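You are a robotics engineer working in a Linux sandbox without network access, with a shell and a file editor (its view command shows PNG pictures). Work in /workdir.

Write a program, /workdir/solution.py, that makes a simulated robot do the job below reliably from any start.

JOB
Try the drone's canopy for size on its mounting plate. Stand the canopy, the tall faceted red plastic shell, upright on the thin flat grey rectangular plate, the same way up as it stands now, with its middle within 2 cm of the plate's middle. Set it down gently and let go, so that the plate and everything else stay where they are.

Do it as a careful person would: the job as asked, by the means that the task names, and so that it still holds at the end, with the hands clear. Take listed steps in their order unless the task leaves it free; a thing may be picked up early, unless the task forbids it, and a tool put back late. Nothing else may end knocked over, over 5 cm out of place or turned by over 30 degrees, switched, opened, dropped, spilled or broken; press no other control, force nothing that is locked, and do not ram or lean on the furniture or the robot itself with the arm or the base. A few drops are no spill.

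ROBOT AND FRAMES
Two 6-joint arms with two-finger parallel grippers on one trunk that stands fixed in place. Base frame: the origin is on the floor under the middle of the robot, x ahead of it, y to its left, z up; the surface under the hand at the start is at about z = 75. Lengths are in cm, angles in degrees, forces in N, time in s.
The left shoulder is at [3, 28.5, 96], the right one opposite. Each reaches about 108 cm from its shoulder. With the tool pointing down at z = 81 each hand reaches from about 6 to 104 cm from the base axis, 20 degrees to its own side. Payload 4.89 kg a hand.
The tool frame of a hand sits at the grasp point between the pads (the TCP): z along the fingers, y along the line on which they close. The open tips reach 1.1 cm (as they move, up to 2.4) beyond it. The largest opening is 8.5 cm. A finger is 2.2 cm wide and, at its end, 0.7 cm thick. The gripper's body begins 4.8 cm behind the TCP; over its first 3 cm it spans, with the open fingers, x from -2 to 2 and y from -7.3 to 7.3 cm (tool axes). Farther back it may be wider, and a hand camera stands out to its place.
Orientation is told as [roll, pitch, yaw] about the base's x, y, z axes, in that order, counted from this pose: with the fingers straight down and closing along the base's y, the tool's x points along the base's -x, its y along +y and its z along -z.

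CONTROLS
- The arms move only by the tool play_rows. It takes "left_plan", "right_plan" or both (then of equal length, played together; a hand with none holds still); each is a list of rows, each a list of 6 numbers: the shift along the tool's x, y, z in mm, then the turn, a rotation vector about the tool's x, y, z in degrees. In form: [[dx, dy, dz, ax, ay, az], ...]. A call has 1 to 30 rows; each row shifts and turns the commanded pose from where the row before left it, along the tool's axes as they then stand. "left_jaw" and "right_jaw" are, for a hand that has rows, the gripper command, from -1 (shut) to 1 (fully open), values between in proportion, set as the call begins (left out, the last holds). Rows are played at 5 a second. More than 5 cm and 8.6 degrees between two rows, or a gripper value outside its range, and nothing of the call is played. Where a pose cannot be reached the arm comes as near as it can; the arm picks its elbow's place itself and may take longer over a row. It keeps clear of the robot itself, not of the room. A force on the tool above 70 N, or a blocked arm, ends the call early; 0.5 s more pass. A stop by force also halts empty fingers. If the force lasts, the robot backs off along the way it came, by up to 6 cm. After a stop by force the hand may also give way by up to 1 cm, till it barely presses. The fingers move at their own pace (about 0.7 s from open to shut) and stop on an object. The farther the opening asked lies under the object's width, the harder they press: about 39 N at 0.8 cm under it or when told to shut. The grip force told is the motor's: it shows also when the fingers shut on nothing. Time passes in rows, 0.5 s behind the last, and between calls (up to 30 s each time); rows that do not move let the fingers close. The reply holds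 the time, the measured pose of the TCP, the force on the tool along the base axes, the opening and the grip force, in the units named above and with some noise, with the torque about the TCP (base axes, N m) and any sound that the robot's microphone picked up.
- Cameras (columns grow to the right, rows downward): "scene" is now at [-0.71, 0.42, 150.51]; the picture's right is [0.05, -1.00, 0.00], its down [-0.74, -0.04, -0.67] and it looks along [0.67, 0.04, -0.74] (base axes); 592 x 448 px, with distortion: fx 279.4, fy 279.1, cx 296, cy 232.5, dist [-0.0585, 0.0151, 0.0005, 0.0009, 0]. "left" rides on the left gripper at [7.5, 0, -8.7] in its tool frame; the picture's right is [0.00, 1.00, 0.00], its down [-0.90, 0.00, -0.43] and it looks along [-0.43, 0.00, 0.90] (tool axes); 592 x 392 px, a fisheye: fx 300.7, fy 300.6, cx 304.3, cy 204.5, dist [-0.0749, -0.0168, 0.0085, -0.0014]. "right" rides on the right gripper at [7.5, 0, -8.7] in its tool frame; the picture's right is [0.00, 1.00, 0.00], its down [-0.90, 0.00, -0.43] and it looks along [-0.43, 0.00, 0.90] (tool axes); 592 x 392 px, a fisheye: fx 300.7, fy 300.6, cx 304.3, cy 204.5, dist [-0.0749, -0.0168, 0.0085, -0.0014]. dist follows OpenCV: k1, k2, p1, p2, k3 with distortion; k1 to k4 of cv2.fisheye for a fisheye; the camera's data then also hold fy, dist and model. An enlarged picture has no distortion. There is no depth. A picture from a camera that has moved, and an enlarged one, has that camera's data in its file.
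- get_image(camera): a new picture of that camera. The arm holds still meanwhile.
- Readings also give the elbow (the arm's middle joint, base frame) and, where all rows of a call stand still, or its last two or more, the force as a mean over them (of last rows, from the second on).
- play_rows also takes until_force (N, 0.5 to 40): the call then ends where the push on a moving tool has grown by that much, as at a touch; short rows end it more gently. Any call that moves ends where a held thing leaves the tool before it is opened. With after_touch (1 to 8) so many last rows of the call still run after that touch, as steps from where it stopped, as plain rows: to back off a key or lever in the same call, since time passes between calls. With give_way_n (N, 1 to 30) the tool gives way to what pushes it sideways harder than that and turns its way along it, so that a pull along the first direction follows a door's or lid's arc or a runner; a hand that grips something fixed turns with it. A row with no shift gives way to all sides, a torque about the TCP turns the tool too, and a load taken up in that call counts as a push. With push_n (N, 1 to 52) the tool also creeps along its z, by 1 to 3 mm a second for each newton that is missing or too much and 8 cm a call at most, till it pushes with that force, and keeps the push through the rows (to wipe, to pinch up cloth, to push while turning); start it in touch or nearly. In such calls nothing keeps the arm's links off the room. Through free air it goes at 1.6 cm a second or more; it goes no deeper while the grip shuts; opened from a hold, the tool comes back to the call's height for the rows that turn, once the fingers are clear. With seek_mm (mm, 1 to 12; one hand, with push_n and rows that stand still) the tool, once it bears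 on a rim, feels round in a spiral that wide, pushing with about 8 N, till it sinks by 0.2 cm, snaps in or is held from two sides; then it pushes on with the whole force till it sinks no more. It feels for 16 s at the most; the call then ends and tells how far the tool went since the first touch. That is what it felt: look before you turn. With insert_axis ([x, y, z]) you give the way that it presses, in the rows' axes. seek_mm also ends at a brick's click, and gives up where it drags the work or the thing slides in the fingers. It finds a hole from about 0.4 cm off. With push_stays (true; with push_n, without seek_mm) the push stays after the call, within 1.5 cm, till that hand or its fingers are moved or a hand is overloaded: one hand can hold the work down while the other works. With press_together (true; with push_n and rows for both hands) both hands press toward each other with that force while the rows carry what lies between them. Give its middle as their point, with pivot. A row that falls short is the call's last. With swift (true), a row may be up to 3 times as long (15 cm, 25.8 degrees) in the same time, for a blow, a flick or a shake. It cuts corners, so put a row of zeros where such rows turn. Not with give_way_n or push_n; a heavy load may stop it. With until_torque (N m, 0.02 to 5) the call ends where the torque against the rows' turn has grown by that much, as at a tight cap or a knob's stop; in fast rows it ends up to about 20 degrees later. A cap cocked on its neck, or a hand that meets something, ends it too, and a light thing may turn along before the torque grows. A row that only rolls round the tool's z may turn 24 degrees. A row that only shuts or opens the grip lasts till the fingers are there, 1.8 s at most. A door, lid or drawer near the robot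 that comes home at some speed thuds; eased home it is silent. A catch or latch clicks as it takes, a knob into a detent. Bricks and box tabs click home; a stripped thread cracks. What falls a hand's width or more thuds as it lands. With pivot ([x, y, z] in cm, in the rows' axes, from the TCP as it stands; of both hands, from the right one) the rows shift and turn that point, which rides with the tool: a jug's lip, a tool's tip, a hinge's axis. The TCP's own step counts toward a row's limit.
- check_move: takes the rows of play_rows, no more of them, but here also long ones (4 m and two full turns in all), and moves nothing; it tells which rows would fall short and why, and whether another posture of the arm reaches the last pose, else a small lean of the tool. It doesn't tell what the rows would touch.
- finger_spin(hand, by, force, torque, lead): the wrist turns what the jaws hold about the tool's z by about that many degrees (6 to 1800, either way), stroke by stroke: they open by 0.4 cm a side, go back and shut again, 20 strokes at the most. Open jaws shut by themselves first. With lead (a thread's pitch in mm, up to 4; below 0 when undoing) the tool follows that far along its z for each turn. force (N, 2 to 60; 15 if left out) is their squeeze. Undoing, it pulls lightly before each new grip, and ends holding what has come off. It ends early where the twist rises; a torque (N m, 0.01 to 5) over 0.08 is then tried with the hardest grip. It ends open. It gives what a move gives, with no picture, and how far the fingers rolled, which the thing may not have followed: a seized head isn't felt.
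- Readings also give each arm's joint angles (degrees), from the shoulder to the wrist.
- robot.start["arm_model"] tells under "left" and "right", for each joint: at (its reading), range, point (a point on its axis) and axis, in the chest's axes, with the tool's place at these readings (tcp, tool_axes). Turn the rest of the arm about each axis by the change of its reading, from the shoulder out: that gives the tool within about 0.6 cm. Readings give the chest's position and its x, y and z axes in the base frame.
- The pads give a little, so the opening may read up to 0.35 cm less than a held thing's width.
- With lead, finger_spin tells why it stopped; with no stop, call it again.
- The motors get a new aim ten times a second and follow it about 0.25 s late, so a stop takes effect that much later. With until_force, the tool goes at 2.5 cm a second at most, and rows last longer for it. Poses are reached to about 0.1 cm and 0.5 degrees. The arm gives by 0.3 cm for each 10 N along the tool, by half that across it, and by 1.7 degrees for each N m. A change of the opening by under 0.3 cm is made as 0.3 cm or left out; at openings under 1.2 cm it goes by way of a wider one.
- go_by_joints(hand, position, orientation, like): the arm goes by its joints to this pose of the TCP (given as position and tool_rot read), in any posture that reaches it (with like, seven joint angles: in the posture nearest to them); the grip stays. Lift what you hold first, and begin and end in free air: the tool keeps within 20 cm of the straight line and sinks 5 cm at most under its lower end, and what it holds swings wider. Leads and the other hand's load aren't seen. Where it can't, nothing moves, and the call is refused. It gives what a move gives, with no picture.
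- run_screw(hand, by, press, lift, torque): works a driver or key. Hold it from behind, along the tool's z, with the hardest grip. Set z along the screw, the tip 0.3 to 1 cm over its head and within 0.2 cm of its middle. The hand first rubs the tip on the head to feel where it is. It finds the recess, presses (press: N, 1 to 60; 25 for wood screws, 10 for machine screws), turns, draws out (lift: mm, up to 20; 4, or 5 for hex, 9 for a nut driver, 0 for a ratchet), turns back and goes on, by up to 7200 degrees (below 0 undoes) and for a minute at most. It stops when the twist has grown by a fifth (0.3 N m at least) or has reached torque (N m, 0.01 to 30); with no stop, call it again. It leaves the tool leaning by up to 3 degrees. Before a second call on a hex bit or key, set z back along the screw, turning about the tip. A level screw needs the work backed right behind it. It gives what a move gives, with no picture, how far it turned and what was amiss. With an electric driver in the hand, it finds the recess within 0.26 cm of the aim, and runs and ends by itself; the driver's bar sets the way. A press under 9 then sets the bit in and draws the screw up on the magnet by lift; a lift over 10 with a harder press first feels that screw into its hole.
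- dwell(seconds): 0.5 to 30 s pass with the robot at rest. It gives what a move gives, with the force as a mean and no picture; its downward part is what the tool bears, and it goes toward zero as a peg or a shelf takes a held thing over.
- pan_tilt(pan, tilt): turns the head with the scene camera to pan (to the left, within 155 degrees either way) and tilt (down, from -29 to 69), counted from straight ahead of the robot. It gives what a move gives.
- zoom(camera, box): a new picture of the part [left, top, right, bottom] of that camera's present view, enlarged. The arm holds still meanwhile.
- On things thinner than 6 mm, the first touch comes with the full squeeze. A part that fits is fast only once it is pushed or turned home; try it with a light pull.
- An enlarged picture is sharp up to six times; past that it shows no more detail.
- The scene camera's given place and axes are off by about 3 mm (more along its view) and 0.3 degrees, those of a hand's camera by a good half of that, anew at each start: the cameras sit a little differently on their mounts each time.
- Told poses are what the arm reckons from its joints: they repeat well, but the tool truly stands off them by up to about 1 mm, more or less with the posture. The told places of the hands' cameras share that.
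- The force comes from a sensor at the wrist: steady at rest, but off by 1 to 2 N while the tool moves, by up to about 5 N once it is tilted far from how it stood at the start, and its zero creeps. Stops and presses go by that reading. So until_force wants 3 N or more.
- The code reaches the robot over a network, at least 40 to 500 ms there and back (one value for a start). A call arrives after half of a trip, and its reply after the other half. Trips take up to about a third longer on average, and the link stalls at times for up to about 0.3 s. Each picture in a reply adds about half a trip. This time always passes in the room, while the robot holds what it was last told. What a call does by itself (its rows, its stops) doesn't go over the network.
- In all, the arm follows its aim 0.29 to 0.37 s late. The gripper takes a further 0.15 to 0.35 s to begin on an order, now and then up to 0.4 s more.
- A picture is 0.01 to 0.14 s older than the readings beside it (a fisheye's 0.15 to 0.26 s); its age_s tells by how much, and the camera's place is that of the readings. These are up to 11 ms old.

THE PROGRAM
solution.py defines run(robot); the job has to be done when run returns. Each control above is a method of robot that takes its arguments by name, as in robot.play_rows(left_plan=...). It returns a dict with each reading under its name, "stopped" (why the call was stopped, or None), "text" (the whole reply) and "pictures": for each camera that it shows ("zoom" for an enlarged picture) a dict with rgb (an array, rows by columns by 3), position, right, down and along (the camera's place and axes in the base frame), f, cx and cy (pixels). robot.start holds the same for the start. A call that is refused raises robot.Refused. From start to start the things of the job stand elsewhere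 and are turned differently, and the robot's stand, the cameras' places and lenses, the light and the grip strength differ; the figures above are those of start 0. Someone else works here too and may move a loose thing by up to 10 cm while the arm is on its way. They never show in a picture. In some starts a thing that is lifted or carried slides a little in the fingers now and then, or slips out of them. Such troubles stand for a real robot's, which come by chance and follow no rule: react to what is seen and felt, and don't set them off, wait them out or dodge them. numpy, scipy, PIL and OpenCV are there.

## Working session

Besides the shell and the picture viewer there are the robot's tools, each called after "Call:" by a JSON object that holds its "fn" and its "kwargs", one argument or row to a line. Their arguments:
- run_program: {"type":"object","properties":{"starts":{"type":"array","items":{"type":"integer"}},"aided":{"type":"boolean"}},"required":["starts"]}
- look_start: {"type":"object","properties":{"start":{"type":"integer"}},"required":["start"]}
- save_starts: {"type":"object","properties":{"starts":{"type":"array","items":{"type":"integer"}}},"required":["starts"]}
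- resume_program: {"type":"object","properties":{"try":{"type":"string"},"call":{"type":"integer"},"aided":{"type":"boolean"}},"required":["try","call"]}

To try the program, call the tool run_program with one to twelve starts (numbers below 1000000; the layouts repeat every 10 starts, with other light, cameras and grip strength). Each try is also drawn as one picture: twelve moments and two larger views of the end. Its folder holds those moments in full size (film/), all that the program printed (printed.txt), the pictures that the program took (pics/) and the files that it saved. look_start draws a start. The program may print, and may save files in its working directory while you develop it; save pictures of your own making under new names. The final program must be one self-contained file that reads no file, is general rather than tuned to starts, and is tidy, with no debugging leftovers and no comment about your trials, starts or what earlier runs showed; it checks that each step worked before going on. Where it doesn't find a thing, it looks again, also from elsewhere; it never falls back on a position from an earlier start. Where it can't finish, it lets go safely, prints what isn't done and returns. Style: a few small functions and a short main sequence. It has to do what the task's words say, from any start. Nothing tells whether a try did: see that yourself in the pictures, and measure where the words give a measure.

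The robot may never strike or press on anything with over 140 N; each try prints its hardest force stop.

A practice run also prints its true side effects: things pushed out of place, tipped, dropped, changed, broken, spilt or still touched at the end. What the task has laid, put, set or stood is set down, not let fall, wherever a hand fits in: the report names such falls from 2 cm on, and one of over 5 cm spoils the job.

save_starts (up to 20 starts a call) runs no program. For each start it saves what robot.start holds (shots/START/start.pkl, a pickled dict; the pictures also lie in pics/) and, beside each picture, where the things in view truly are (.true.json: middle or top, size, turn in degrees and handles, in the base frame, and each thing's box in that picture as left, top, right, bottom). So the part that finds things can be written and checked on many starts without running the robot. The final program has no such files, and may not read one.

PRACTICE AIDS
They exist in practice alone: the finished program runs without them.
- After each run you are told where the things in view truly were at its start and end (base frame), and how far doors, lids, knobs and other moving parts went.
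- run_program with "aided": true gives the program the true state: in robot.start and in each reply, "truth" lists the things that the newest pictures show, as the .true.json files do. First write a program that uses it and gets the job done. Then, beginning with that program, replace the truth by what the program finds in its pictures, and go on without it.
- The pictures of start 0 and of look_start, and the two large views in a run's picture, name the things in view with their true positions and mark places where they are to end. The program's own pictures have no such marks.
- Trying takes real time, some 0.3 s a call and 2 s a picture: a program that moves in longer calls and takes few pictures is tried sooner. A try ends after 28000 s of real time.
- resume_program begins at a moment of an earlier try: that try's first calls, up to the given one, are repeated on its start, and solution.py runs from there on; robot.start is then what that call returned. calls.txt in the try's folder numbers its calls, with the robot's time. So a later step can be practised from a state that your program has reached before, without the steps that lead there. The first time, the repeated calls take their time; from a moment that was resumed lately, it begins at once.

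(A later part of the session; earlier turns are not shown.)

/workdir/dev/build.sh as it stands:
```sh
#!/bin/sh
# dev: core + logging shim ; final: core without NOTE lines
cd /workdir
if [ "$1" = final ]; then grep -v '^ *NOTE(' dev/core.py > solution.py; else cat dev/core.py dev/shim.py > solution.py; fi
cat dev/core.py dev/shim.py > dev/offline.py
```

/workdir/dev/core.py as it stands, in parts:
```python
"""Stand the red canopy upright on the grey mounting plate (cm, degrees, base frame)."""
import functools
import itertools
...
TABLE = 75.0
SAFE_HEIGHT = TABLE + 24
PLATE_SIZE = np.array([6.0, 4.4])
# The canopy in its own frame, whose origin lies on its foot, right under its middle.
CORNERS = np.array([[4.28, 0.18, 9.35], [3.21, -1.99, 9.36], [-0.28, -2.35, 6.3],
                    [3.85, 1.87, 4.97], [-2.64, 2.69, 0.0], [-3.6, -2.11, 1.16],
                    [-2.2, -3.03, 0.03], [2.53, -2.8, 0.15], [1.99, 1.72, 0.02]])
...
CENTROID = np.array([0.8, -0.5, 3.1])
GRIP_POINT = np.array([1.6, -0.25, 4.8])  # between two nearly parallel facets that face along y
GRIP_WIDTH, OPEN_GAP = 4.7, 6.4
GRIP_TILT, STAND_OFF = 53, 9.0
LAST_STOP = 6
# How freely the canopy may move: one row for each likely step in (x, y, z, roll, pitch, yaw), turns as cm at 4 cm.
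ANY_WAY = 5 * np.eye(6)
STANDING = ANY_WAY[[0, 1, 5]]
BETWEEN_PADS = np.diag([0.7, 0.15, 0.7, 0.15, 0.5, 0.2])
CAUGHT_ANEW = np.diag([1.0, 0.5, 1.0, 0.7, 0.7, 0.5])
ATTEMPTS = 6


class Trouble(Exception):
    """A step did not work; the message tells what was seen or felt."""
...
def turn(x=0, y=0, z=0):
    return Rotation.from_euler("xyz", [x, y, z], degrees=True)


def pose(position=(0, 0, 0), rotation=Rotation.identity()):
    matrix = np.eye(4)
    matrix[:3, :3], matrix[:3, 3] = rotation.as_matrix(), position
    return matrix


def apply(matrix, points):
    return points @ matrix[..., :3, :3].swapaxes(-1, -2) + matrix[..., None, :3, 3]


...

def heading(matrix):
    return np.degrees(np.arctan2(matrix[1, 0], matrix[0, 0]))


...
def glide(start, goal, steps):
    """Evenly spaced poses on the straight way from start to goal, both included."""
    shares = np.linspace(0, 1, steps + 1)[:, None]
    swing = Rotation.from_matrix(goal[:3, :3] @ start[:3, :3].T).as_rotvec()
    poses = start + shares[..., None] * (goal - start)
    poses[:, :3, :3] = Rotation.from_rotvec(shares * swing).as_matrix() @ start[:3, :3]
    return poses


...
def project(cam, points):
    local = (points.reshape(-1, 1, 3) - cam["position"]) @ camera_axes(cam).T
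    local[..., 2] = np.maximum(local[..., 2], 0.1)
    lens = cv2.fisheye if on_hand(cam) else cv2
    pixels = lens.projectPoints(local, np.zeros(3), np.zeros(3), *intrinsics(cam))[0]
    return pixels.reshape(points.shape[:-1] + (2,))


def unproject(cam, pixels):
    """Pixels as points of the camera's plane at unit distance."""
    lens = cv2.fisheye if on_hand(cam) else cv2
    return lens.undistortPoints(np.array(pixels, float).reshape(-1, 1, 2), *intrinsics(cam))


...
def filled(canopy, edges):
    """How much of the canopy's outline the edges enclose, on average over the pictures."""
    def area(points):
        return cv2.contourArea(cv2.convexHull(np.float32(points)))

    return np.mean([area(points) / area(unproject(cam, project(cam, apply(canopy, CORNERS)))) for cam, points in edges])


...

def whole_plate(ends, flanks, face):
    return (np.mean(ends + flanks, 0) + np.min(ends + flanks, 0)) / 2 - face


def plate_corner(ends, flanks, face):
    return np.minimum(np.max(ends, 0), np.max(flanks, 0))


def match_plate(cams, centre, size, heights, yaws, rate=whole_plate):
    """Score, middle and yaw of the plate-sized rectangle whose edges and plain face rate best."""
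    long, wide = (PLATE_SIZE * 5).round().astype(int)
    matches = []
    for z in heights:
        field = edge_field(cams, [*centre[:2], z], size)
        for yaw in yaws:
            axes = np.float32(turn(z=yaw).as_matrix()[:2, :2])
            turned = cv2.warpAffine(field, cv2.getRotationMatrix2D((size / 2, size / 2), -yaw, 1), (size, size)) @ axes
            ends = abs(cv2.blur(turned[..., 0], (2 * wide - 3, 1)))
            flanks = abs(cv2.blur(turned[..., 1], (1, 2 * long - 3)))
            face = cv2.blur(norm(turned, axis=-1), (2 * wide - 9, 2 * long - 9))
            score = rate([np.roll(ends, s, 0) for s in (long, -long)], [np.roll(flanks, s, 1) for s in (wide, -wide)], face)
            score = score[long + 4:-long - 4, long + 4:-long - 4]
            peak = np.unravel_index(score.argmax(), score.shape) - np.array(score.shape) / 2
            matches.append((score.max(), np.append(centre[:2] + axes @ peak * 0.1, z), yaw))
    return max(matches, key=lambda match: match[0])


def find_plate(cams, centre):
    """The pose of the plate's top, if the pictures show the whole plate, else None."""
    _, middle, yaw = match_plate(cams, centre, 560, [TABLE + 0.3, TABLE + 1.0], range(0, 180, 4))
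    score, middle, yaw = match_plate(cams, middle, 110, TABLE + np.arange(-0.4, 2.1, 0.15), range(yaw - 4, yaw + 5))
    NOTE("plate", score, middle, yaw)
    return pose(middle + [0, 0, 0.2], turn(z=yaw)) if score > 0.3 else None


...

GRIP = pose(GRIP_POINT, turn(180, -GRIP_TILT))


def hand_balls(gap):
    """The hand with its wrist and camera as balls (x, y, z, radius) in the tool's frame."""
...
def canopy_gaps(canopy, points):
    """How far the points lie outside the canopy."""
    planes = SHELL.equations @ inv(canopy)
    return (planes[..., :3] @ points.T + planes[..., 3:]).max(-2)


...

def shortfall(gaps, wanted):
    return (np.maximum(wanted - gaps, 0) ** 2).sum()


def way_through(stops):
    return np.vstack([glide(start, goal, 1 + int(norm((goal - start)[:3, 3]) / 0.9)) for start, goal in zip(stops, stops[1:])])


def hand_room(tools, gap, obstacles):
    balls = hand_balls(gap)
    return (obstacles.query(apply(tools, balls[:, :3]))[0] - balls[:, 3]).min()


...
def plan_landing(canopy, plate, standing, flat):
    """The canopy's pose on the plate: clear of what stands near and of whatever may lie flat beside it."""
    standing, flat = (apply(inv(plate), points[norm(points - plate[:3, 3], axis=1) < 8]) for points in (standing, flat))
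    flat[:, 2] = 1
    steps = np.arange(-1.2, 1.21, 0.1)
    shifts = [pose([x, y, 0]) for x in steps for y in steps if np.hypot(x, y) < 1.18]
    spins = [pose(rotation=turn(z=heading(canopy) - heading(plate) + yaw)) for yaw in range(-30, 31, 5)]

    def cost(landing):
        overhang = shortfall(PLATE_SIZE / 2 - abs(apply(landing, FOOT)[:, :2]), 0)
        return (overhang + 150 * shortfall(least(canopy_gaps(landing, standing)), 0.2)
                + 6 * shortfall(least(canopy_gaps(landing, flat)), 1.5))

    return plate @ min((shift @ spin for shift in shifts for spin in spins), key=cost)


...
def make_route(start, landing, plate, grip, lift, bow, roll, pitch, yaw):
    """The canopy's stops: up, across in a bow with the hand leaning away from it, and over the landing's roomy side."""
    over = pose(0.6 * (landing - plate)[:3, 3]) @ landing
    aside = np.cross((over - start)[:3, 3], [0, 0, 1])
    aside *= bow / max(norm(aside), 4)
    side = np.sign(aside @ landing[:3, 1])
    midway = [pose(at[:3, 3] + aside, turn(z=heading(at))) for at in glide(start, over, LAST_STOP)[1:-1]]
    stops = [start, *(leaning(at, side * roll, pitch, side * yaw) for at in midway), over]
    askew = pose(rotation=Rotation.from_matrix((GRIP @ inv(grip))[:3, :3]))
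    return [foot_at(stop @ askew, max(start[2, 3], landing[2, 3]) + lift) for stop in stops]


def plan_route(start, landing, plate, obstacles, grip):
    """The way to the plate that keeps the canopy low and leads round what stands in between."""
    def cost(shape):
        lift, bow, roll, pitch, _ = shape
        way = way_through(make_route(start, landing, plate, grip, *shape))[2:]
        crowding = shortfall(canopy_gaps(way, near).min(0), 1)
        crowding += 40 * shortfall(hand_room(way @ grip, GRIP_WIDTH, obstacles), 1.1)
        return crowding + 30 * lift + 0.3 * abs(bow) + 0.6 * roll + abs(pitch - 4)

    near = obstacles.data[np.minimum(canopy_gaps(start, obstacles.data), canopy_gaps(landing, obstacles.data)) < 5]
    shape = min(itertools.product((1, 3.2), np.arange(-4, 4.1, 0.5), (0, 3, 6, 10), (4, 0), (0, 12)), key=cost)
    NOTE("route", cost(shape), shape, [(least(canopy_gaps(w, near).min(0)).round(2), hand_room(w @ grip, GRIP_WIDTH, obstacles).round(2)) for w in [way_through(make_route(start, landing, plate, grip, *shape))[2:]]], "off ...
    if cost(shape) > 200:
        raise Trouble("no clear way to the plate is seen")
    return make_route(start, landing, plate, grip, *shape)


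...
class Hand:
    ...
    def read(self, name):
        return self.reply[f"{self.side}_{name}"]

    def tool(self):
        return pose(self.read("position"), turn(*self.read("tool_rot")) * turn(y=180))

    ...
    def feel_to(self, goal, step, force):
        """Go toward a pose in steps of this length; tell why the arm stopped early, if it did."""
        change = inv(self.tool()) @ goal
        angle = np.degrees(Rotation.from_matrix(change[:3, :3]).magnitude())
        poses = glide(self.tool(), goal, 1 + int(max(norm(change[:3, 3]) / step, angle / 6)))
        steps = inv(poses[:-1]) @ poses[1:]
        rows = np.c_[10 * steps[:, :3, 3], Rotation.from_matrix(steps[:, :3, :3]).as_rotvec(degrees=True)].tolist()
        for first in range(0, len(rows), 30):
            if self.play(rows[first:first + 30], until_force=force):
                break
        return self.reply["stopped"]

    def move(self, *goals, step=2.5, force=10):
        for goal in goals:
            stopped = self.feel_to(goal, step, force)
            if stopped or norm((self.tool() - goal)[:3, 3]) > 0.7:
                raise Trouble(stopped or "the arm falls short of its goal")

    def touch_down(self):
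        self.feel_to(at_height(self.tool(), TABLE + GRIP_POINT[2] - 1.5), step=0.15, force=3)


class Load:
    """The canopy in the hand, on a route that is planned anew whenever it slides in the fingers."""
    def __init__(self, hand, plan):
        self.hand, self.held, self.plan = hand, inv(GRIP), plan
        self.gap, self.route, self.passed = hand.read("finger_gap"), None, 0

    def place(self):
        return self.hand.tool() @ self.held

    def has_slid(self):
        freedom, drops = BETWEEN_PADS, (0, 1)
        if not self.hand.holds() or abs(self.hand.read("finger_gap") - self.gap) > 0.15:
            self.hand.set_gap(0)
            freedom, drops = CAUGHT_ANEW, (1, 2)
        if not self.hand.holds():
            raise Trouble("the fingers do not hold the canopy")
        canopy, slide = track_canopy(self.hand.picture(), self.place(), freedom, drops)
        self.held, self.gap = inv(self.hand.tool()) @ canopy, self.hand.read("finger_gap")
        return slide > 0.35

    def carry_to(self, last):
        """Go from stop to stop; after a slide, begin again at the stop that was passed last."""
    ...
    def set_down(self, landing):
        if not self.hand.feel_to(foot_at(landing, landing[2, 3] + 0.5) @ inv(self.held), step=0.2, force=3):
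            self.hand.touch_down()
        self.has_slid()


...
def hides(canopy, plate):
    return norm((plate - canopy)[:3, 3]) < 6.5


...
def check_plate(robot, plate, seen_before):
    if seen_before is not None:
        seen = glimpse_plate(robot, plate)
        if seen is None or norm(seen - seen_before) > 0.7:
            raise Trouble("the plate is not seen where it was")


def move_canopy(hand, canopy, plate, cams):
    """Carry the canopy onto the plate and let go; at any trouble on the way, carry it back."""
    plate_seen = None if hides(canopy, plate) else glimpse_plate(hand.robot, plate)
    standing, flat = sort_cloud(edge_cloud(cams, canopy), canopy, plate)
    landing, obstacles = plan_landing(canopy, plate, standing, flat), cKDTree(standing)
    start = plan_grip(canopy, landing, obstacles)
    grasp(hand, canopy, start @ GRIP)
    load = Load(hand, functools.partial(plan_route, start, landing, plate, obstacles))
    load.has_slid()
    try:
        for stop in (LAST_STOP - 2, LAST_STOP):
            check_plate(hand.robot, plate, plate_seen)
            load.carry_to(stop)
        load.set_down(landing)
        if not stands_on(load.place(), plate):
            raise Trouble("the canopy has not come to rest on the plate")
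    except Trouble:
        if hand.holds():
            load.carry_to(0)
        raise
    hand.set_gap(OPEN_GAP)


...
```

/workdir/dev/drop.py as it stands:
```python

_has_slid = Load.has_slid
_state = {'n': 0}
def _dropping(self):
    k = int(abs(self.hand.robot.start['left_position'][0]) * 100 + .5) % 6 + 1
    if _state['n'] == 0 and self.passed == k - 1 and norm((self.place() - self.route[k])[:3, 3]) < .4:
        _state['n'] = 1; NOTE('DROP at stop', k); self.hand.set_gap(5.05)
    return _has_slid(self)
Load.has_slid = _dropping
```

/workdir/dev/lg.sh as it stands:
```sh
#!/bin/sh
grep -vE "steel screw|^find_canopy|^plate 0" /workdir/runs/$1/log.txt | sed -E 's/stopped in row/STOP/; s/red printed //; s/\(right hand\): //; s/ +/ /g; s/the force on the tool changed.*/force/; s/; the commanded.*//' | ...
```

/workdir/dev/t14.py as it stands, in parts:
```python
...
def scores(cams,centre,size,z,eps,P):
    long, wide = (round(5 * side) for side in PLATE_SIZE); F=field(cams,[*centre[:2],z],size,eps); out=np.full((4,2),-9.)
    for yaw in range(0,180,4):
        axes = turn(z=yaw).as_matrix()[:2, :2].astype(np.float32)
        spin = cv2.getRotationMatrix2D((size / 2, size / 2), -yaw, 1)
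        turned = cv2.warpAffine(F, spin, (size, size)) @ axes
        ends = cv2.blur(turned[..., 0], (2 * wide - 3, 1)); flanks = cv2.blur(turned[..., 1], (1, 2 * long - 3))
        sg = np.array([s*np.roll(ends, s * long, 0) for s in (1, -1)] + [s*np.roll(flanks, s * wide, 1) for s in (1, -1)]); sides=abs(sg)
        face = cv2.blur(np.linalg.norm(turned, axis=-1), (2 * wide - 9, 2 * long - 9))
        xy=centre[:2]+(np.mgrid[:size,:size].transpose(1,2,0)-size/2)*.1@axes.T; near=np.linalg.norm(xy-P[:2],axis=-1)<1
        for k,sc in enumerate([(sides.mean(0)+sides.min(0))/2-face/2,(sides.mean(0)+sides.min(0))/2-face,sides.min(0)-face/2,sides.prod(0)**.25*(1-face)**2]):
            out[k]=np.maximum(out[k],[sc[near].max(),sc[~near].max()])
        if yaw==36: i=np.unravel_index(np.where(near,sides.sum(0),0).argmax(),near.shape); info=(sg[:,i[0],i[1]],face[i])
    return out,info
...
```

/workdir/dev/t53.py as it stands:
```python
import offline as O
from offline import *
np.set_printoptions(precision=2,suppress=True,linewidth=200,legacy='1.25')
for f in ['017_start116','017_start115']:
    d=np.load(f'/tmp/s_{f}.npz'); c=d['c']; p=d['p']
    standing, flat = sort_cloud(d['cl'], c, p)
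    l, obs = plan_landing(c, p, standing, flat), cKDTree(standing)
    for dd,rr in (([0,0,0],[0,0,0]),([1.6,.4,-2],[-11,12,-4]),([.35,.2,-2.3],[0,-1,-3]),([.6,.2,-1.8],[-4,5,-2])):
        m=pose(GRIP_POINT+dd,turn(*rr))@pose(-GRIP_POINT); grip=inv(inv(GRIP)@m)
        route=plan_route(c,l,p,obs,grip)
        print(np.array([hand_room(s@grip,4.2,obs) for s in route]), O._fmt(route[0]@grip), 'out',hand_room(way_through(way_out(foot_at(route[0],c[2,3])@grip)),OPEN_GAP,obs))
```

```bash
cd /workdir; python - <<'E'
p='dev/core.py'; s=open(p).read()
def rep(a,b):
    global s
    assert s.count(a)==1,(a,s.count(a)); s=s.replace(a,b)
rep('''"""Stand the red canopy upright on the grey mounting plate (cm, degrees, base frame)."""
''','''"""Stand the red canopy upright on the grey mounting plate.

The head spots the canopy. Hand pictures from above then give its pose, the plate's pose and the things
around them. The hand carries the canopy low, round those things, lowers it till it touches and looks again.
Lengths are in cm and angles in degrees; a pose is a 4 x 4 matrix in the base frame.
"""
''')
rep('''GRIP_POINT = np.array([1.6, -0.25, 4.8])  # between two nearly parallel facets that face along y
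GRIP_WIDTH, OPEN_GAP = 4.7, 6.4
GRIP_TILT, STAND_OFF = 53, 9.0
LAST_STOP = 6
# How freely the canopy may move: one row for each likely step in (x, y, z, roll, pitch, yaw), turns as cm at 4 cm.
''','''
# The tool in the canopy's frame: slanting in over its low end, on two nearly parallel facets that face along y.
GRIP_POINT = np.array([1.6, -0.25, 4.8])
GRIP = np.eye(4)
GRIP[:3] = np.c_[Rotation.from_euler("xy", [180, -53], degrees=True).as_matrix(), GRIP_POINT]
GRIP_WIDTH, OPEN_GAP, STAND_OFF = 4.7, 6.4, 9.0

# How freely a fit may move the canopy: likely steps in x, y, z, roll, pitch and yaw, a turn as its arc at 4 cm.
''')
rep('''CAUGHT_ANEW = np.diag([1.0, 0.5, 1.0, 0.7, 0.7, 0.5])
ATTEMPTS = 6
''','''CAUGHT_ANEW = np.diag([1.0, 0.5, 1.0, 0.7, 0.7, 0.5])

LAST_STOP = 6  # a route's stops are numbered from 0, over the start, to this one, over the plate
ATTEMPTS = 6
''')
rep('''GRIP = pose(GRIP_POINT, turn(180, -GRIP_TILT))


''','')
rep('''PLATE_SIZE = np.array([6.0, 4.4])
''','''PLATE_SIZE = np.array([6.0, 4.4])

''')
rep('''    return np.mean([area(points) / area(unproject(cam, project(cam, apply(canopy, CORNERS)))) for cam, points in edges])
''','''    corners = apply(canopy, CORNERS)
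    return np.mean([area(points) / area(unproject(cam, project(cam, corners))) for cam, points in edges])
''')
rep('''def whole_plate(ends, flanks, face):
    return''','''def whole_plate(ends, flanks, face):
    """A rating that asks for all four edges and a plain face."""
    return''')
rep('''def plate_corner(ends, flanks, face):
    return''','''def plate_corner(ends, flanks, face):
    """A rating that is content with two edges that meet."""
    return''')
rep('''    """Score, middle and yaw of the plate-sized rectangle whose edges and plain face rate best."""
''','''    """Score, middle and yaw of the plate-sized rectangle that rates best."""
''')
rep('''            turned = cv2.warpAffine(field, cv2.getRotationMatrix2D((size / 2, size / 2), -yaw, 1), (size, size)) @ axes
            ends = abs(cv2.blur(turned[..., 0], (2 * wide - 3, 1)))
            flanks = abs(cv2.blur(turned[..., 1], (1, 2 * long - 3)))
            face = cv2.blur(norm(turned, axis=-1), (2 * wide - 9, 2 * long - 9))
            score = rate([np.roll(ends, s, 0) for s in (long, -long)], [np.roll(flanks, s, 1) for s in (wide, -wide)], face)
            score = score[long + 4:-long - 4, long + 4:-long - 4]
''','''            spin = cv2.getRotationMatrix2D((size / 2, size / 2), -yaw, 1)
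            turned = cv2.warpAffine(field, spin, (size, size)) @ axes
            end = abs(cv2.blur(turned[..., 0], (2 * wide - 3, 1)))
            flank = abs(cv2.blur(turned[..., 1], (1, 2 * long - 3)))
            score = rate(ends=[np.roll(end, shift, 0) for shift in (long, -long)],
                         flanks=[np.roll(flank, shift, 1) for shift in (wide, -wide)],
                         face=cv2.blur(norm(turned, axis=-1), (2 * wide - 9, 2 * long - 9)))
            score = score[long + 4:-long - 4, long + 4:-long - 4]
''')
rep('''    score, middle, yaw = match_plate(cams, middle, 110, TABLE + np.arange(-0.4, 2.1, 0.15), range(yaw - 4, yaw + 5))
''','''    heights = TABLE + np.arange(-0.4, 2.1, 0.15)
    score, middle, yaw = match_plate(cams, middle, 110, heights, range(yaw - 4, yaw + 5))
''')
rep('''def shortfall(gaps, wanted):
    return''','''def shortfall(gaps, wanted):
    """A cost for gaps that are smaller than wanted."""
    return''')
rep('''def way_through(stops):
    return np.vstack([glide(start, goal, 1 + int(norm((goal - start)[:3, 3]) / 0.9)) for start, goal in zip(stops, stops[1:])])
''','''def way_through(stops):
    legs = zip(stops, stops[1:])
    return np.vstack([glide(start, goal, 1 + int(distance(start, goal) / 0.9)) for start, goal in legs])
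''')
rep('''def heading(matrix):''','''def distance(first, second):
    return norm((first - second)[:3, 3])


def heading(matrix):''')
rep('''def hand_room(tools, gap, obstacles):
''','''def hand_room(tools, gap, obstacles):
    """The hand's least clearance at these poses of the tool."""
''')
rep('''    standing, flat = (apply(inv(plate), points[norm(points - plate[:3, 3], axis=1) < 8]) for points in (standing, flat))
    flat[:, 2] = 1
''','''    standing, flat = apply(inv(plate), standing), apply(inv(plate), flat)
    standing, flat = standing[norm(standing, axis=1) < 8], flat[norm(flat, axis=1) < 8]
    flat[:, 2] = 1
''')
rep('for yaw in range(-30, 31, 5)]','for yaw in range(-25, 26, 5)]')
rep('''    """The canopy's stops: up, across in a bow with the hand leaning away from it, and over the landing's roomy side."""
''','''    """The canopy's stops: up, across in a bow with the hand leaning out of it, over the landing's roomy side."""
''')
rep('''    shape = min(itertools.product((1, 3.2), np.arange(-4, 4.1, 0.5), (0, 3, 6, 10), (4, 0), (0, 12)), key=cost)
''','''    lifts, bows, rolls, pitches, yaws = (1, 3.2), np.arange(-4, 4.1, 0.5), (0, 3, 6, 10), (4, 0), (0, 12)
    shape = min(itertools.product(lifts, bows, rolls, pitches, yaws), key=cost)
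''')
rep('''    near = obstacles.data[np.minimum(canopy_gaps(start, obstacles.data), canopy_gaps(landing, obstacles.data)) < 5]
''','''    near = obstacles.data[canopy_gaps(np.array([start, landing]), obstacles.data).min(0) < 5]
''')
rep('norm((self.tool() - goal)[:3, 3]) > 0.7','distance(self.tool(), goal) > 0.7')
rep('''        change = inv(self.tool()) @ goal
        angle = np.degrees(Rotation.from_matrix(change[:3, :3]).magnitude())
        poses = glide(self.tool(), goal, 1 + int(max(norm(change[:3, 3]) / step, angle / 6)))
        steps = inv(poses[:-1]) @ poses[1:]
        rows = np.c_[10 * steps[:, :3, 3], Rotation.from_matrix(steps[:, :3, :3]).as_rotvec(degrees=True)].tolist()
''','''        angle = np.degrees(attitude(inv(self.tool()) @ goal).magnitude())
        poses = glide(self.tool(), goal, 1 + int(max(distance(self.tool(), goal) / step, angle / 6)))
        steps = inv(poses[:-1]) @ poses[1:]
        rows = np.c_[10 * steps[:, :3, 3], attitude(steps).as_rotvec(degrees=True)].tolist()
''')
rep('''def distance(first''','''def attitude(matrix):
    return Rotation.from_matrix(matrix[..., :3, :3])


def distance(first''')
rep('''    swing = Rotation.from_matrix(goal[:3, :3] @ start[:3, :3].T).as_rotvec()
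''','''    swing = attitude(goal @ inv(start)).as_rotvec()
''')
rep('''pose(rotation=Rotation.from_matrix((GRIP @ inv(grip))[:3, :3]))''','''pose(rotation=attitude(GRIP @ inv(grip)))''')
rep('''    return norm((plate - canopy)[:3, 3]) < 6.5
''','''    return distance(canopy, plate) < 6.5
''')
rep('''    def has_slid(self):
        freedom''','''    def has_slid(self):
        """See how the canopy now sits in the fingers; if their hold has changed, shut them anew first."""
        freedom''')
rep('''    def touch_down(self):
''','''    def touch_down(self):
        """Lower what is held till it bears on something."""
''')
rep('''    def move(self, *goals, step=2.5, force=10):
        for goal in goals:
            stopped = self.feel_to(goal, step, force)
            if stopped or distance(self.tool(), goal) > 0.7:
                raise Trouble(stopped or "the arm falls short of its goal")
''','''    def move(self, goal, step=2.5, force=10):
        stopped = self.feel_to(goal, step, force)
        if stopped or distance(self.tool(), goal) > 0.7:
            raise Trouble(stopped or "the arm falls short of its goal")
''')
rep('''    load = Load(hand, functools.partial(plan_route, start, landing, plate, obstacles))
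    load.has_slid()
    try:
        for stop in (LAST_STOP - 2, LAST_STOP):
            check_plate(hand.robot, plate, plate_seen)
            load.carry_to(stop)
        load.set_down(landing)
''','''    check_plate(hand.robot, plate, plate_seen)
    load = Load(hand, functools.partial(plan_route, start, landing, plate, obstacles))
    try:
        load.carry_to(LAST_STOP - 2)
        check_plate(hand.robot, plate, plate_seen)
        load.carry_to(LAST_STOP)
        load.set_down(landing)
''')
rep('''        self.gap, self.route, self.passed = hand.read("finger_gap"), None, 0
''','''        self.gap, self.route, self.passed = hand.read("finger_gap"), None, 0
        self.has_slid()
''')
open(p,'w').write(s)
E
awk 'length>116 && !/NOTE\(/{print FNR": "length": "$0}' dev/core.py; sed -i 's/if _state\[.n.\] == 0 and self.passed/if _state["n"] == 0 and self.route and self.passed/' dev/drop.py; dev/build.sh; cd dev; python -c "
from offline import *
print(abs(GRIP-pose(GRIP_POINT,turn(180,-53))).max())"; python t53.py | head -3; cat core.py shim.py drop.py > ../solution.py
```

```text
0.0
route 44.48 (1, 3.5, 10, 4, 0) [(0.5, 1.0)] off [-0.97 -0.19] 55.14
[1.92 1.08 1.03 1.31 1.67 2.1  2.37] [97.54 -7.42 81.35] [-179.2  -53.1   44.5] out 0.04045955624654329
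route 35.69 (1, 2.0, 0, 4, 12) [(0.52, 2.56)] off [-0.97 -0.19] 55.14
```

Call:
{"fn": "run_program", "kwargs": {
  "starts": [3,14,17,4,16],
  "aided": true
}}

```text
start 3: the program ran to its end; ended at 545 s after 339 calls; force stops 0; side effects: printed canopy tipped; picture: runs/019_start3/film.png
truly, at the start (base frame, cm): red printed canopy middle [96.2, -8.4, 79.7], turned -90.0 degrees; grey mounting plate middle [87.9, -10.2, 75.6], turned -142.0 degrees; red propeller nut middle [63.6, 32.1, 94.7], turned -90.0 degrees; motor bell middle [63.6, 32.1, 92.5], turned to 0.0 degrees (shut 0.0, open 360.0); quadcopter middle [80.0, 16.4, 83.9], turned -90.0 degrees; red battery lead middle [71.7, 16.4, 78.5]; black battery lead middle [71.5, 16.7, 78.3]; black power lead middle [72.7, 24.8, 78.1]; red power lead middle [73.2, 24.5, 78.1]; flight battery's amber socket middle [71.2, 21.0, 76.6], turned -28.0 degrees; quadcopter's amber plug middle [71.8, 22.2, 76.7], turned -28.0 degrees; flight battery middle [77.4, 14.2, 81.4], turned -90.0 degrees; red propeller nut middle [63.6, -2.0, 94.7], turned -90.0 degrees; motor bell middle [63.6, -2.0, 92.5], turned to 0.0 degrees (shut 0.0, open 360.0); long-nose pliers middle [64.5, 29.4, 75.9], turned -85.0 degrees; pliers handle middle [66.2, 31.0, 75.9], turned to -0.0 degrees (shut 0.0, open 35.0)
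truly, at the end (base frame, cm): red printed canopy middle [96.4, 0.1, 78.8], turned -71.0 degrees; grey mounting plate middle [87.9, -10.2, 75.6], turned -142.0 degrees; red propeller nut middle [63.6, 32.1, 94.7], turned -90.0 degrees; motor bell middle [63.6, 32.1, 92.5], turned to 0.0 degrees (shut 0.0, open 360.0); red propeller nut middle [96.4, -2.0, 94.7], turned -90.0 degrees; motor bell middle [96.4, -2.0, 92.5], turned to 0.0 degrees (shut 0.0, open 360.0); quadcopter middle [80.0, 16.4, 83.9], turned -90.0 degrees; red battery lead middle [71.7, 16.4, 78.5]; black battery lead middle [71.5, 16.7, 78.3]; black power lead middle [72.7, 24.8, 78.1]; red power lead middle [73.2, 24.5, 78.1]; blue painter's tape middle [94.6, -21.0, 80.0], turned -98.0 degrees; flight battery's amber socket middle [71.2, 21.0, 76.6], turned -28.0 degrees; quadcopter's amber plug middle [71.8, 22.2, 76.7], turned -28.0 degrees; flight battery middle [77.4, 14.2, 81.4], turned -90.0 degrees; red propeller nut middle [63.6, -2.0, 94.7], turned -90.0 degrees
truly, parts that move: motor bell turns from 0 (shut) to 360 (open) degrees: 0 at the start, 0 to 0 on the way, 0 at the end; motor bell turns from 0 (shut) to 360 (open) degrees: 0 at the start, 0 to 0 on the way, 0 at the end; pliers handle turns from 0 (shut) to 35 (open) degrees: -0 at the start, -0 to -0 on the way, -0 at the end; motor bell turns from 0 (shut) to 360 (open) degrees: 0 at the start, 0 to 0 on the way, 0 at the end; tail light button slides from 0 (shut) to 2 (open) mm: -0 at the start, -0 to -0 on the way, -0 at the end
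Looking again: the fingers do not hold the canopy.
Looking again: the canopy is not seen clearly.
Looking again: the canopy is not seen clearly.
Looking again: the canopy is not seen clearly.
Looking again: the canopy is not seen clearly.
Looking again: the canopy is not seen clearly.
Not done: the canopy is not seen to stand on the plate.

start 14: the program ran to its end; ended at 606 s after 337 calls; force stops 0; side effects: printed canopy tipped; picture: runs/019_start14/film.png
truly, at the start (base frame, cm): red printed canopy middle [101.2, -3.4, 79.7], turned -90.0 degrees; grey mounting plate middle [92.9, -5.2, 75.6], turned -142.0 degrees; red propeller nut middle [68.6, 37.0, 94.7], turned -90.0 degrees; motor bell middle [68.6, 37.0, 92.5], turned to 0.0 degrees (shut 0.0, open 360.0); red propeller nut middle [68.6, 3.0, 94.7], turned -90.0 degrees; motor bell middle [68.6, 3.0, 92.5], turned to 0.0 degrees (shut 0.0, open 360.0); iron cord middle [65.0, -31.3, 75.4]; soldering station power button middle [80.7, -46.2, 81.4], slid to -0.0 (shut 0.0, open 0.2); quadcopter middle [85.0, 21.4, 83.9], turned -90.0 degrees; red battery lead middle [76.7, 21.3, 78.5]; black battery lead middle [76.5, 21.7, 78.3]; spare radio receiver middle [67.0, 5.6, 76.3], turned -63.0 degrees; temperature dial middle [79.8, -45.4, 77.6], turned to -60.0 degrees (shut -60.0, open 60.0); long-nose pliers middle [69.5, 34.4, 75.9], turned -85.0 degrees; iron stand middle [68.0, -52.0, 77.3], turned 0.0 degrees; flight battery's amber socket middle [76.2, 26.0, 76.6], turned -28.0 degrees
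truly, at the end (base frame, cm): red printed canopy middle [103.9, 6.2, 78.5], turned -54.0 degrees; grey mounting plate middle [92.9, -5.2, 75.6], turned -142.0 degrees; red propeller nut middle [101.4, 3.0, 94.7], turned -90.0 degrees; motor bell middle [101.4, 3.0, 92.5], turned to 0.0 degrees (shut 0.0, open 360.0); blue painter's tape middle [99.6, -16.0, 80.0], turned -98.0 degrees; red propeller nut middle [68.6, 37.0, 94.7], turned -90.0 degrees; motor bell middle [68.6, 37.0, 92.5], turned to 0.0 degrees (shut 0.0, open 360.0); red tail light middle [96.5, -10.2, 77.4], turned -100.0 degrees; red tape dispenser middle [109.0, -14.9, 77.6], turned -90.0 degrees; red propeller nut middle [68.6, 3.0, 94.7], turned -90.0 degrees; long steel screw middle [90.4, 2.2, 75.7], turned -47.0 degrees; motor bell middle [68.6, 3.0, 92.5], turned to 0.0 degrees (shut 0.0, open 360.0); 9 mm box's right catch middle [117.4, -10.0, 78.9], turned to -0.0 degrees (shut 0.0, open 80.0); black mains adapter middle [112.4, 0.6, 76.9], turned -79.0 degrees; battery leaflet middle [95.6, -24.5, 75.0], its own corners [[93.1, -18.6, 75.0], [90.9, -28.9, 75.0], [98.1, -30.4, 75.0], [100.3, -20.2, 75.0]], 100% lying open; soldering iron middle [82.0, -8.8, 76.3], turned -136.0 degrees
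truly, parts that move: motor bell turns from 0 (shut) to 360 (open) degrees: 0 at the start, 0 to 0 on the way, 0 at the end; motor bell turns from 0 (shut) to 360 (open) degrees: 0 at the start, 0 to 0 on the way, 0 at the end; soldering station power button slides from 0 (shut) to 2 (open) mm: -0 at the start, -0 to -0 on the way, -0 at the end; temperature dial turns from -60 (shut) to 60 (open) degrees: -60 at the start, -60 to -60 on the way, -60 at the end; motor bell turns from 0 (shut) to 360 (open) degrees: 0 at the start, 0 to 0 on the way, 0 at the end; tail light button slides from 0 (shut) to 2 (open) mm: -0 at the start, -0 to -0 on the way, -0 at the end; motor bell turns from 0 (shut) to 360 (open) degrees: 0 at the start, 0 to 0 on the way, 0 at the end; 9 mm box's right catch turns from 0 (shut) to 80 (open) degrees: -0 at the start, -0 to -0 on the way, -0 at the end
Looking again: the fingers do not hold the canopy.
Looking again: the canopy is not seen clearly.
Looking again: the canopy is not seen clearly.
Looking again: the canopy is not seen clearly.
Looking again: the canopy is not seen clearly.
Looking again: the canopy is not seen clearly.
Not done: the canopy is not seen to stand on the plate.

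start 17: the program ran to its end; ended at 264 s after 119 calls; force stops 0; side effects: none; picture: runs/019_start17/film.png
truly, at the start (base frame, cm): red printed canopy middle [101.2, -3.4, 79.7], turned -90.0 degrees; grey mounting plate middle [92.9, -5.2, 75.6], turned -142.0 degrees; red propeller nut middle [68.6, 37.0, 94.7], turned -90.0 degrees; motor bell middle [68.6, 37.0, 92.5], turned to 0.0 degrees (shut 0.0, open 360.0); red propeller nut middle [68.6, 3.0, 94.7], turned -90.0 degrees; motor bell middle [68.6, 3.0, 92.5], turned to 0.0 degrees (shut 0.0, open 360.0); iron cord middle [65.0, -31.3, 75.4]; long-nose pliers middle [69.5, 34.4, 75.9], turned -85.0 degrees; pliers handle middle [71.2, 36.0, 75.9], turned to -0.0 degrees (shut 0.0, open 35.0); red battery lead middle [76.7, 21.3, 78.5]; black battery lead middle [76.5, 21.7, 78.3]; spare radio receiver middle [67.0, 5.6, 76.3], turned -63.0 degrees; flight battery's amber socket middle [76.2, 26.0, 76.6], turned -28.0 degrees; black power lead middle [77.7, 29.8, 78.1]; red power lead middle [78.2, 29.4, 78.1]; quadcopter's amber plug middle [76.8, 27.2, 76.7], turned -28.0 degrees
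truly, at the end (base frame, cm): red printed canopy middle [91.7, -5.6, 80.4], turned -79.0 degrees; grey mounting plate middle [92.8, -5.2, 75.6], turned -144.0 degrees; red propeller nut middle [68.6, 37.0, 94.7], turned -90.0 degrees; red propeller nut middle [101.4, 3.0, 94.7], turned -90.0 degrees; motor bell middle [68.6, 37.0, 92.5], turned to 0.0 degrees (shut 0.0, open 360.0); motor bell middle [101.4, 3.0, 92.5], turned to 0.0 degrees (shut 0.0, open 360.0); tail light button middle [97.5, -13.4, 78.7], slid to -0.0 (shut 0.0, open 0.2); blue painter's tape middle [99.6, -16.0, 80.0], turned -98.0 degrees; red tail light middle [96.5, -10.2, 77.4], turned -100.0 degrees; soldering iron middle [82.0, -8.8, 76.3], turned -136.0 degrees; long steel screw middle [89.6, -2.0, 75.7], turned -50.0 degrees; long steel screw middle [90.1, -1.1, 75.7], turned -47.0 degrees; long steel screw middle [90.1, -0.4, 75.7], turned -45.0 degrees; long steel screw middle [90.3, 0.3, 75.7], turned -45.0 degrees; red propeller nut middle [68.6, 3.0, 94.7], turned -90.0 degrees; long steel screw middle [90.4, 1.0, 75.7], turned -44.0 degrees
truly, parts that move: motor bell turns from 0 (shut) to 360 (open) degrees: 0 at the start, 0 to 0 on the way, 0 at the end; motor bell turns from 0 (shut) to 360 (open) degrees: 0 at the start, 0 to 0 on the way, 0 at the end; pliers handle turns from 0 (shut) to 35 (open) degrees: -0 at the start, -0 to -0 on the way, -0 at the end; motor bell turns from 0 (shut) to 360 (open) degrees: 0 at the start, 0 to 0 on the way, 0 at the end; tail light button slides from 0 (shut) to 2 (open) mm: -0 at the start, -0 to -0 on the way, -0 at the end; soldering station power button slides from 0 (shut) to 2 (open) mm: -0 at the start, -0 to -0 on the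 way, -0 at the end; temperature dial turns from -60 (shut) to 60 (open) degrees: -60 at the start, -60 to -60 on the way, -60 at the end; 9 mm box's right catch turns from 0 (shut) to 80 (open) degrees: -0 at the start, -0 to -0 on the way, -0 at the end
Looking again: the canopy sits askew in the fingers.
Done: the canopy stands on the plate.

start 4: the program ran to its end; ended at 617 s after 378 calls; force stops 0; side effects: printed canopy tipped; picture: runs/019_start4/film.png
truly, at the start (base frame, cm): red printed canopy middle [101.2, -3.4, 79.7], turned -90.0 degrees; grey mounting plate middle [92.9, -5.2, 75.6], turned -142.0 degrees; red propeller nut middle [68.6, 37.0, 94.7], turned -90.0 degrees; motor bell middle [68.6, 37.0, 92.5], turned to 0.0 degrees (shut 0.0, open 360.0); iron cord middle [65.0, -31.3, 75.4]; red propeller nut middle [68.6, 3.0, 94.7], turned -90.0 degrees; motor bell middle [68.6, 3.0, 92.5], turned to 0.0 degrees (shut 0.0, open 360.0); soldering station power button middle [80.7, -46.2, 81.4], slid to -0.0 (shut 0.0, open 0.2); iron stand middle [68.0, -52.0, 77.3], turned 0.0 degrees; temperature dial middle [79.8, -45.4, 77.6], turned to -60.0 degrees (shut -60.0, open 60.0); grey parts dish middle [46.5, -47.0, 76.0], turned -90.0 degrees; red battery lead middle [76.7, 21.3, 78.5]; black battery lead middle [76.5, 21.7, 78.3]; spare radio receiver middle [67.0, 5.6, 76.3], turned -63.0 degrees; long-nose pliers middle [69.5, 34.4, 75.9], turned -85.0 degrees; quadcopter middle [85.0, 21.4, 83.9], turned -90.0 degrees
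truly, at the end (base frame, cm): red printed canopy middle [97.0, 3.2, 78.7], turned -121.0 degrees; grey mounting plate middle [92.8, -5.0, 75.6], turned -141.0 degrees; red propeller nut middle [101.4, 3.0, 94.7], turned -90.0 degrees; motor bell middle [101.4, 2.9, 92.5], turned to 0.0 degrees (shut 0.0, open 360.0); red propeller nut middle [68.6, 37.0, 94.7], turned -90.0 degrees; motor bell middle [68.6, 37.0, 92.5], turned to 0.0 degrees (shut 0.0, open 360.0); blue painter's tape middle [99.6, -16.0, 80.0], turned -98.0 degrees; red tail light middle [96.5, -10.2, 77.4], turned -100.0 degrees; red propeller nut middle [68.6, 3.0, 94.7], turned -90.0 degrees; red tape dispenser middle [109.0, -14.9, 77.6], turned -90.0 degrees; motor bell middle [68.6, 3.0, 92.5], turned to 0.0 degrees (shut 0.0, open 360.0); 9 mm box's right catch middle [117.4, -10.0, 78.9], turned to -0.0 degrees (shut 0.0, open 80.0); black mains adapter middle [112.4, 0.6, 76.9], turned -79.0 degrees; battery leaflet middle [95.6, -24.5, 75.0], its own corners [[93.1, -18.6, 75.0], [90.9, -28.9, 75.0], [98.1, -30.4, 75.0], [100.3, -20.2, 75.0]], 100% lying open; soldering iron middle [82.0, -8.8, 76.3], turned -136.0 degrees; yellow screwdriver middle [83.4, 1.7, 76.2], turned 9.0 degrees
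truly, parts that move: motor bell turns from 0 (shut) to 360 (open) degrees: 0 at the start, 0 to 0 on the way, 0 at the end; motor bell turns from 0 (shut) to 360 (open) degrees: 0 at the start, 0 to 0 on the way, 0 at the end; soldering station power button slides from 0 (shut) to 2 (open) mm: -0 at the start, -0 to -0 on the way, -0 at the end; temperature dial turns from -60 (shut) to 60 (open) degrees: -60 at the start, -60 to -60 on the way, -60 at the end; motor bell turns from 0 (shut) to 360 (open) degrees: 0 at the start, 0 to 0 on the way, 0 at the end; tail light button slides from 0 (shut) to 2 (open) mm: -0 at the start, -0 to -0 on the way, -0 at the end; 9 mm box's right catch turns from 0 (shut) to 80 (open) degrees: -0 at the start, -0 to -0 on the way, -0 at the end; motor bell turns from 0 (shut) to 360 (open) degrees: 0 at the start, 0 to 0 on the way, 0 at the end
Looking again: the fingers do not hold the canopy.
Looking again: the canopy is not seen clearly.
Looking again: the canopy is not seen clearly.
Looking again: the canopy is not seen clearly.
Looking again: the canopy is not seen clearly.
Looking again: the canopy is not seen clearly.
Not done: the canopy is not seen to stand on the plate.

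start 16: the program ran to its end; ended at 557 s after 376 calls; force stops 0; side effects: printed canopy tipped; frame screw was pushed out of place; picture: runs/019_start16/film.png
truly, at the start (base frame, cm): red printed canopy middle [96.2, -8.4, 79.7], turned -90.0 degrees; grey mounting plate middle [87.9, -10.2, 75.6], turned -142.0 degrees; red propeller nut middle [63.6, 32.0, 94.7], turned -90.0 degrees; motor bell middle [63.6, 32.0, 92.5], turned to 0.0 degrees (shut 0.0, open 360.0); red propeller nut middle [63.6, -2.0, 94.7], turned -90.0 degrees; motor bell middle [63.6, -2.0, 92.5], turned to 0.0 degrees (shut 0.0, open 360.0); iron cord middle [60.0, -36.3, 75.4]; quadcopter middle [80.0, 16.4, 83.9], turned -90.0 degrees; red battery lead middle [71.7, 16.3, 78.5]; black battery lead middle [71.5, 16.7, 78.3]; spare radio receiver middle [62.0, 0.6, 76.3], turned -63.0 degrees; flight battery's amber socket middle [71.2, 21.0, 76.6], turned -28.0 degrees; black power lead middle [72.7, 24.8, 78.1]; quadcopter's amber plug middle [71.8, 22.2, 76.7], turned -28.0 degrees; red power lead middle [73.2, 24.4, 78.1]; flight battery middle [77.4, 14.2, 81.4], turned -90.0 degrees
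truly, at the end (base frame, cm): red printed canopy middle [93.5, -1.9, 78.9], turned -57.0 degrees; grey mounting plate middle [87.8, -9.9, 75.6], turned -141.0 degrees; red propeller nut middle [96.4, -2.0, 94.7], turned -90.0 degrees; motor bell middle [96.4, -2.0, 92.5], turned to 0.0 degrees (shut 0.0, open 360.0); red propeller nut middle [63.6, 32.0, 94.7], turned -90.0 degrees; motor bell middle [63.6, 32.0, 92.5], turned to 0.0 degrees (shut 0.0, open 360.0); red propeller nut middle [63.6, -2.0, 94.7], turned -90.0 degrees; motor bell middle [63.6, -2.0, 92.5], turned to 0.0 degrees (shut 0.0, open 360.0); blue painter's tape middle [94.6, -21.0, 80.0], turned -98.0 degrees; red tail light middle [91.5, -15.2, 77.4], turned -100.0 degrees; quadcopter middle [80.0, 16.4, 83.9], turned -90.0 degrees; red battery lead middle [71.7, 16.3, 78.5]; black battery lead middle [71.5, 16.7, 78.3]; spare radio receiver middle [62.0, 0.6, 76.3], turned -63.0 degrees; red tape dispenser middle [103.8, -19.4, 77.6], turned -90.0 degrees; flight battery's amber socket middle [71.2, 21.0, 76.6], turned -28.0 degrees
truly, parts that move: motor bell turns from 0 (shut) to 360 (open) degrees: 0 at the start, 0 to 0 on the way, 0 at the end; motor bell turns from 0 (shut) to 360 (open) degrees: 0 at the start, 0 to 0 on the way, 0 at the end; motor bell turns from 0 (shut) to 360 (open) degrees: 0 at the start, 0 to 0 on the way, 0 at the end; tail light button slides from 0 (shut) to 2 (open) mm: -0 at the start, -0 to -0 on the way, -0 at the end; motor bell turns from 0 (shut) to 360 (open) degrees: 0 at the start, 0 to 0 on the way, 0 at the end; soldering station power button slides from 0 (shut) to 2 (open) mm: -0 at the start, -0 to -0 on the way, -0 at the end
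Looking again: the canopy is not seen where it should be.
Looking again: the canopy is not seen clearly.
Looking again: the canopy is not seen clearly.
Looking again: the canopy is not seen clearly.
Looking again: the canopy is not seen clearly.
Looking again: the canopy is not seen clearly.
Not done: the canopy is not seen to stand on the plate.
```

```bash
cd /workdir; cp dev/core.py dev/core_v7.py; for r in 019_start16 019_start17; do dev/lg.sh $r 1,200 | sed -n '/DROP/,/withdraw/p' | sed -E 's/F \[[^]]*\] //' | head -24; echo; done
```

```text
DROP at stop 5
 47 t 103.70 [88.25, -5.81, 81.65] gap 5.08 0.10 
 truth 47 canopy [90.0, -1.9, 79.3] -67.00 69
 48 t 106.20 [88.22, -5.88, 82.08] gap 3.08 33.20 
 truth 48 canopy [89.5, -1.6, 79.4] -82.00 63
 truth 48 grey mounting plate [87.8, -10.0, 75.6] -142.00 1
track 0.36 [87.04 -6.81 76.55] [-4.5 10.5 42.4] 2.13
 50 t 108.30 [89.51, -5.72, 82.42] gap 2.67 19.50 STOP 5 force
 truth 50 canopy [90.8, -1.4, 79.6] -87.00 60
 51 t 110.30 [89.47, -5.77, 82.58] gap 2.48 33.10 
track 0.35 [88.86 -6.28 76.62] [-4.7 6.6 43.5] 2.49
PRINT Looking again: the canopy is not seen where it should be.
 53 t 111.90 [89.55, -5.75, 82.78] gap 2.39 30.30 STOP 4 force
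 truth 53 canopy [90.8, -1.4, 79.8] -90.00 60
 54 t 114.50 [89.42, -5.64, 82.52] gap 6.40 0.10 
 truth 54 canopy [93.5, -1.9, 78.9] -57.00 87
 55 t 118.80 [85.9, -11.57, 88.23] gap 6.40 0.10 
PRINT Looking again: the canopy is not seen clearly.
PRINT Looking again: the canopy is not seen clearly.
PRINT Looking again: the canopy is not seen clearly.
PRINT Looking again: the canopy is not seen clearly.
PRINT Looking again: the canopy is not seen clearly.
PRINT Not done: the canopy is not seen to stand on the plate.
cpu 241.02

DROP at stop 3
 39 t 96.10 [97.04, 0.17, 81.94] gap 5.05 0.10 
 truth 39 canopy [95.8, -0.9, 80.3] -83.00 11
 truth 39 grey mounting plate [92.8, -5.2, 75.6] -144.00 0
 40 t 98.60 [97.03, 0.17, 81.95] gap 4.16 35.50 
 truth 40 canopy [95.5, -0.8, 80.3] -79.00 8
track 0.97 [95.28 -1.09 75.72] [ 2.5 7.4 55.5] 2.46
route 34.49 (1, 3.0, 0, 4, 12) [(0.63, 1.18)] off [-0.97 -0.19] 54.60
 42 t 103.40 [98.18, 0.49, 83.77] gap 4.16 35.30 
 truth 42 canopy [97.1, -0.9, 82.0] -69.00 12
track 0.77 [97.56 -1.79 77.59] [-7.8 9.9 64.9] 0.22
 44 t 105.50 [99.85, 0.8, 83.71] gap 4.16 35.40 
 truth 44 canopy [98.8, -0.5, 82.0] -71.00 11
track 0.76 [99.22 -1.34 77.46] [-7.8 8.9 62.7] 0.06
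 46 t 108.40 [102.34, -1.73, 83.86] gap 4.16 35.60 
 truth 46 canopy [101.1, -2.7, 82.0] -85.00 9
track 0.93 [101.74 -3.25 77.49] [-8.4 3. 50.3] 0.23
PRINT Looking again: the canopy sits askew in the fingers.
 48 t 112.80 [102.29, -1.77, 81.89] gap 4.16 35.10 STOP 17 force
 truth 48 canopy [101.0, -2.7, 80.0] -85.00 9
 49 t 115.10 [102.29, -1.77, 81.9] gap 6.45 0.00 
 truth 49 canopy [101.2, -3.2, 79.7] -84.00 0
 50 t 119.50 [97.1, -7.02, 87.05] gap 6.45 0.20 
stands_on [ 8.11 -3.05 -0.77] 8.67 0.34
```

```bash
cd /workdir; dev/build.sh; grep -c _dropping solution.py
```

```text
0
```

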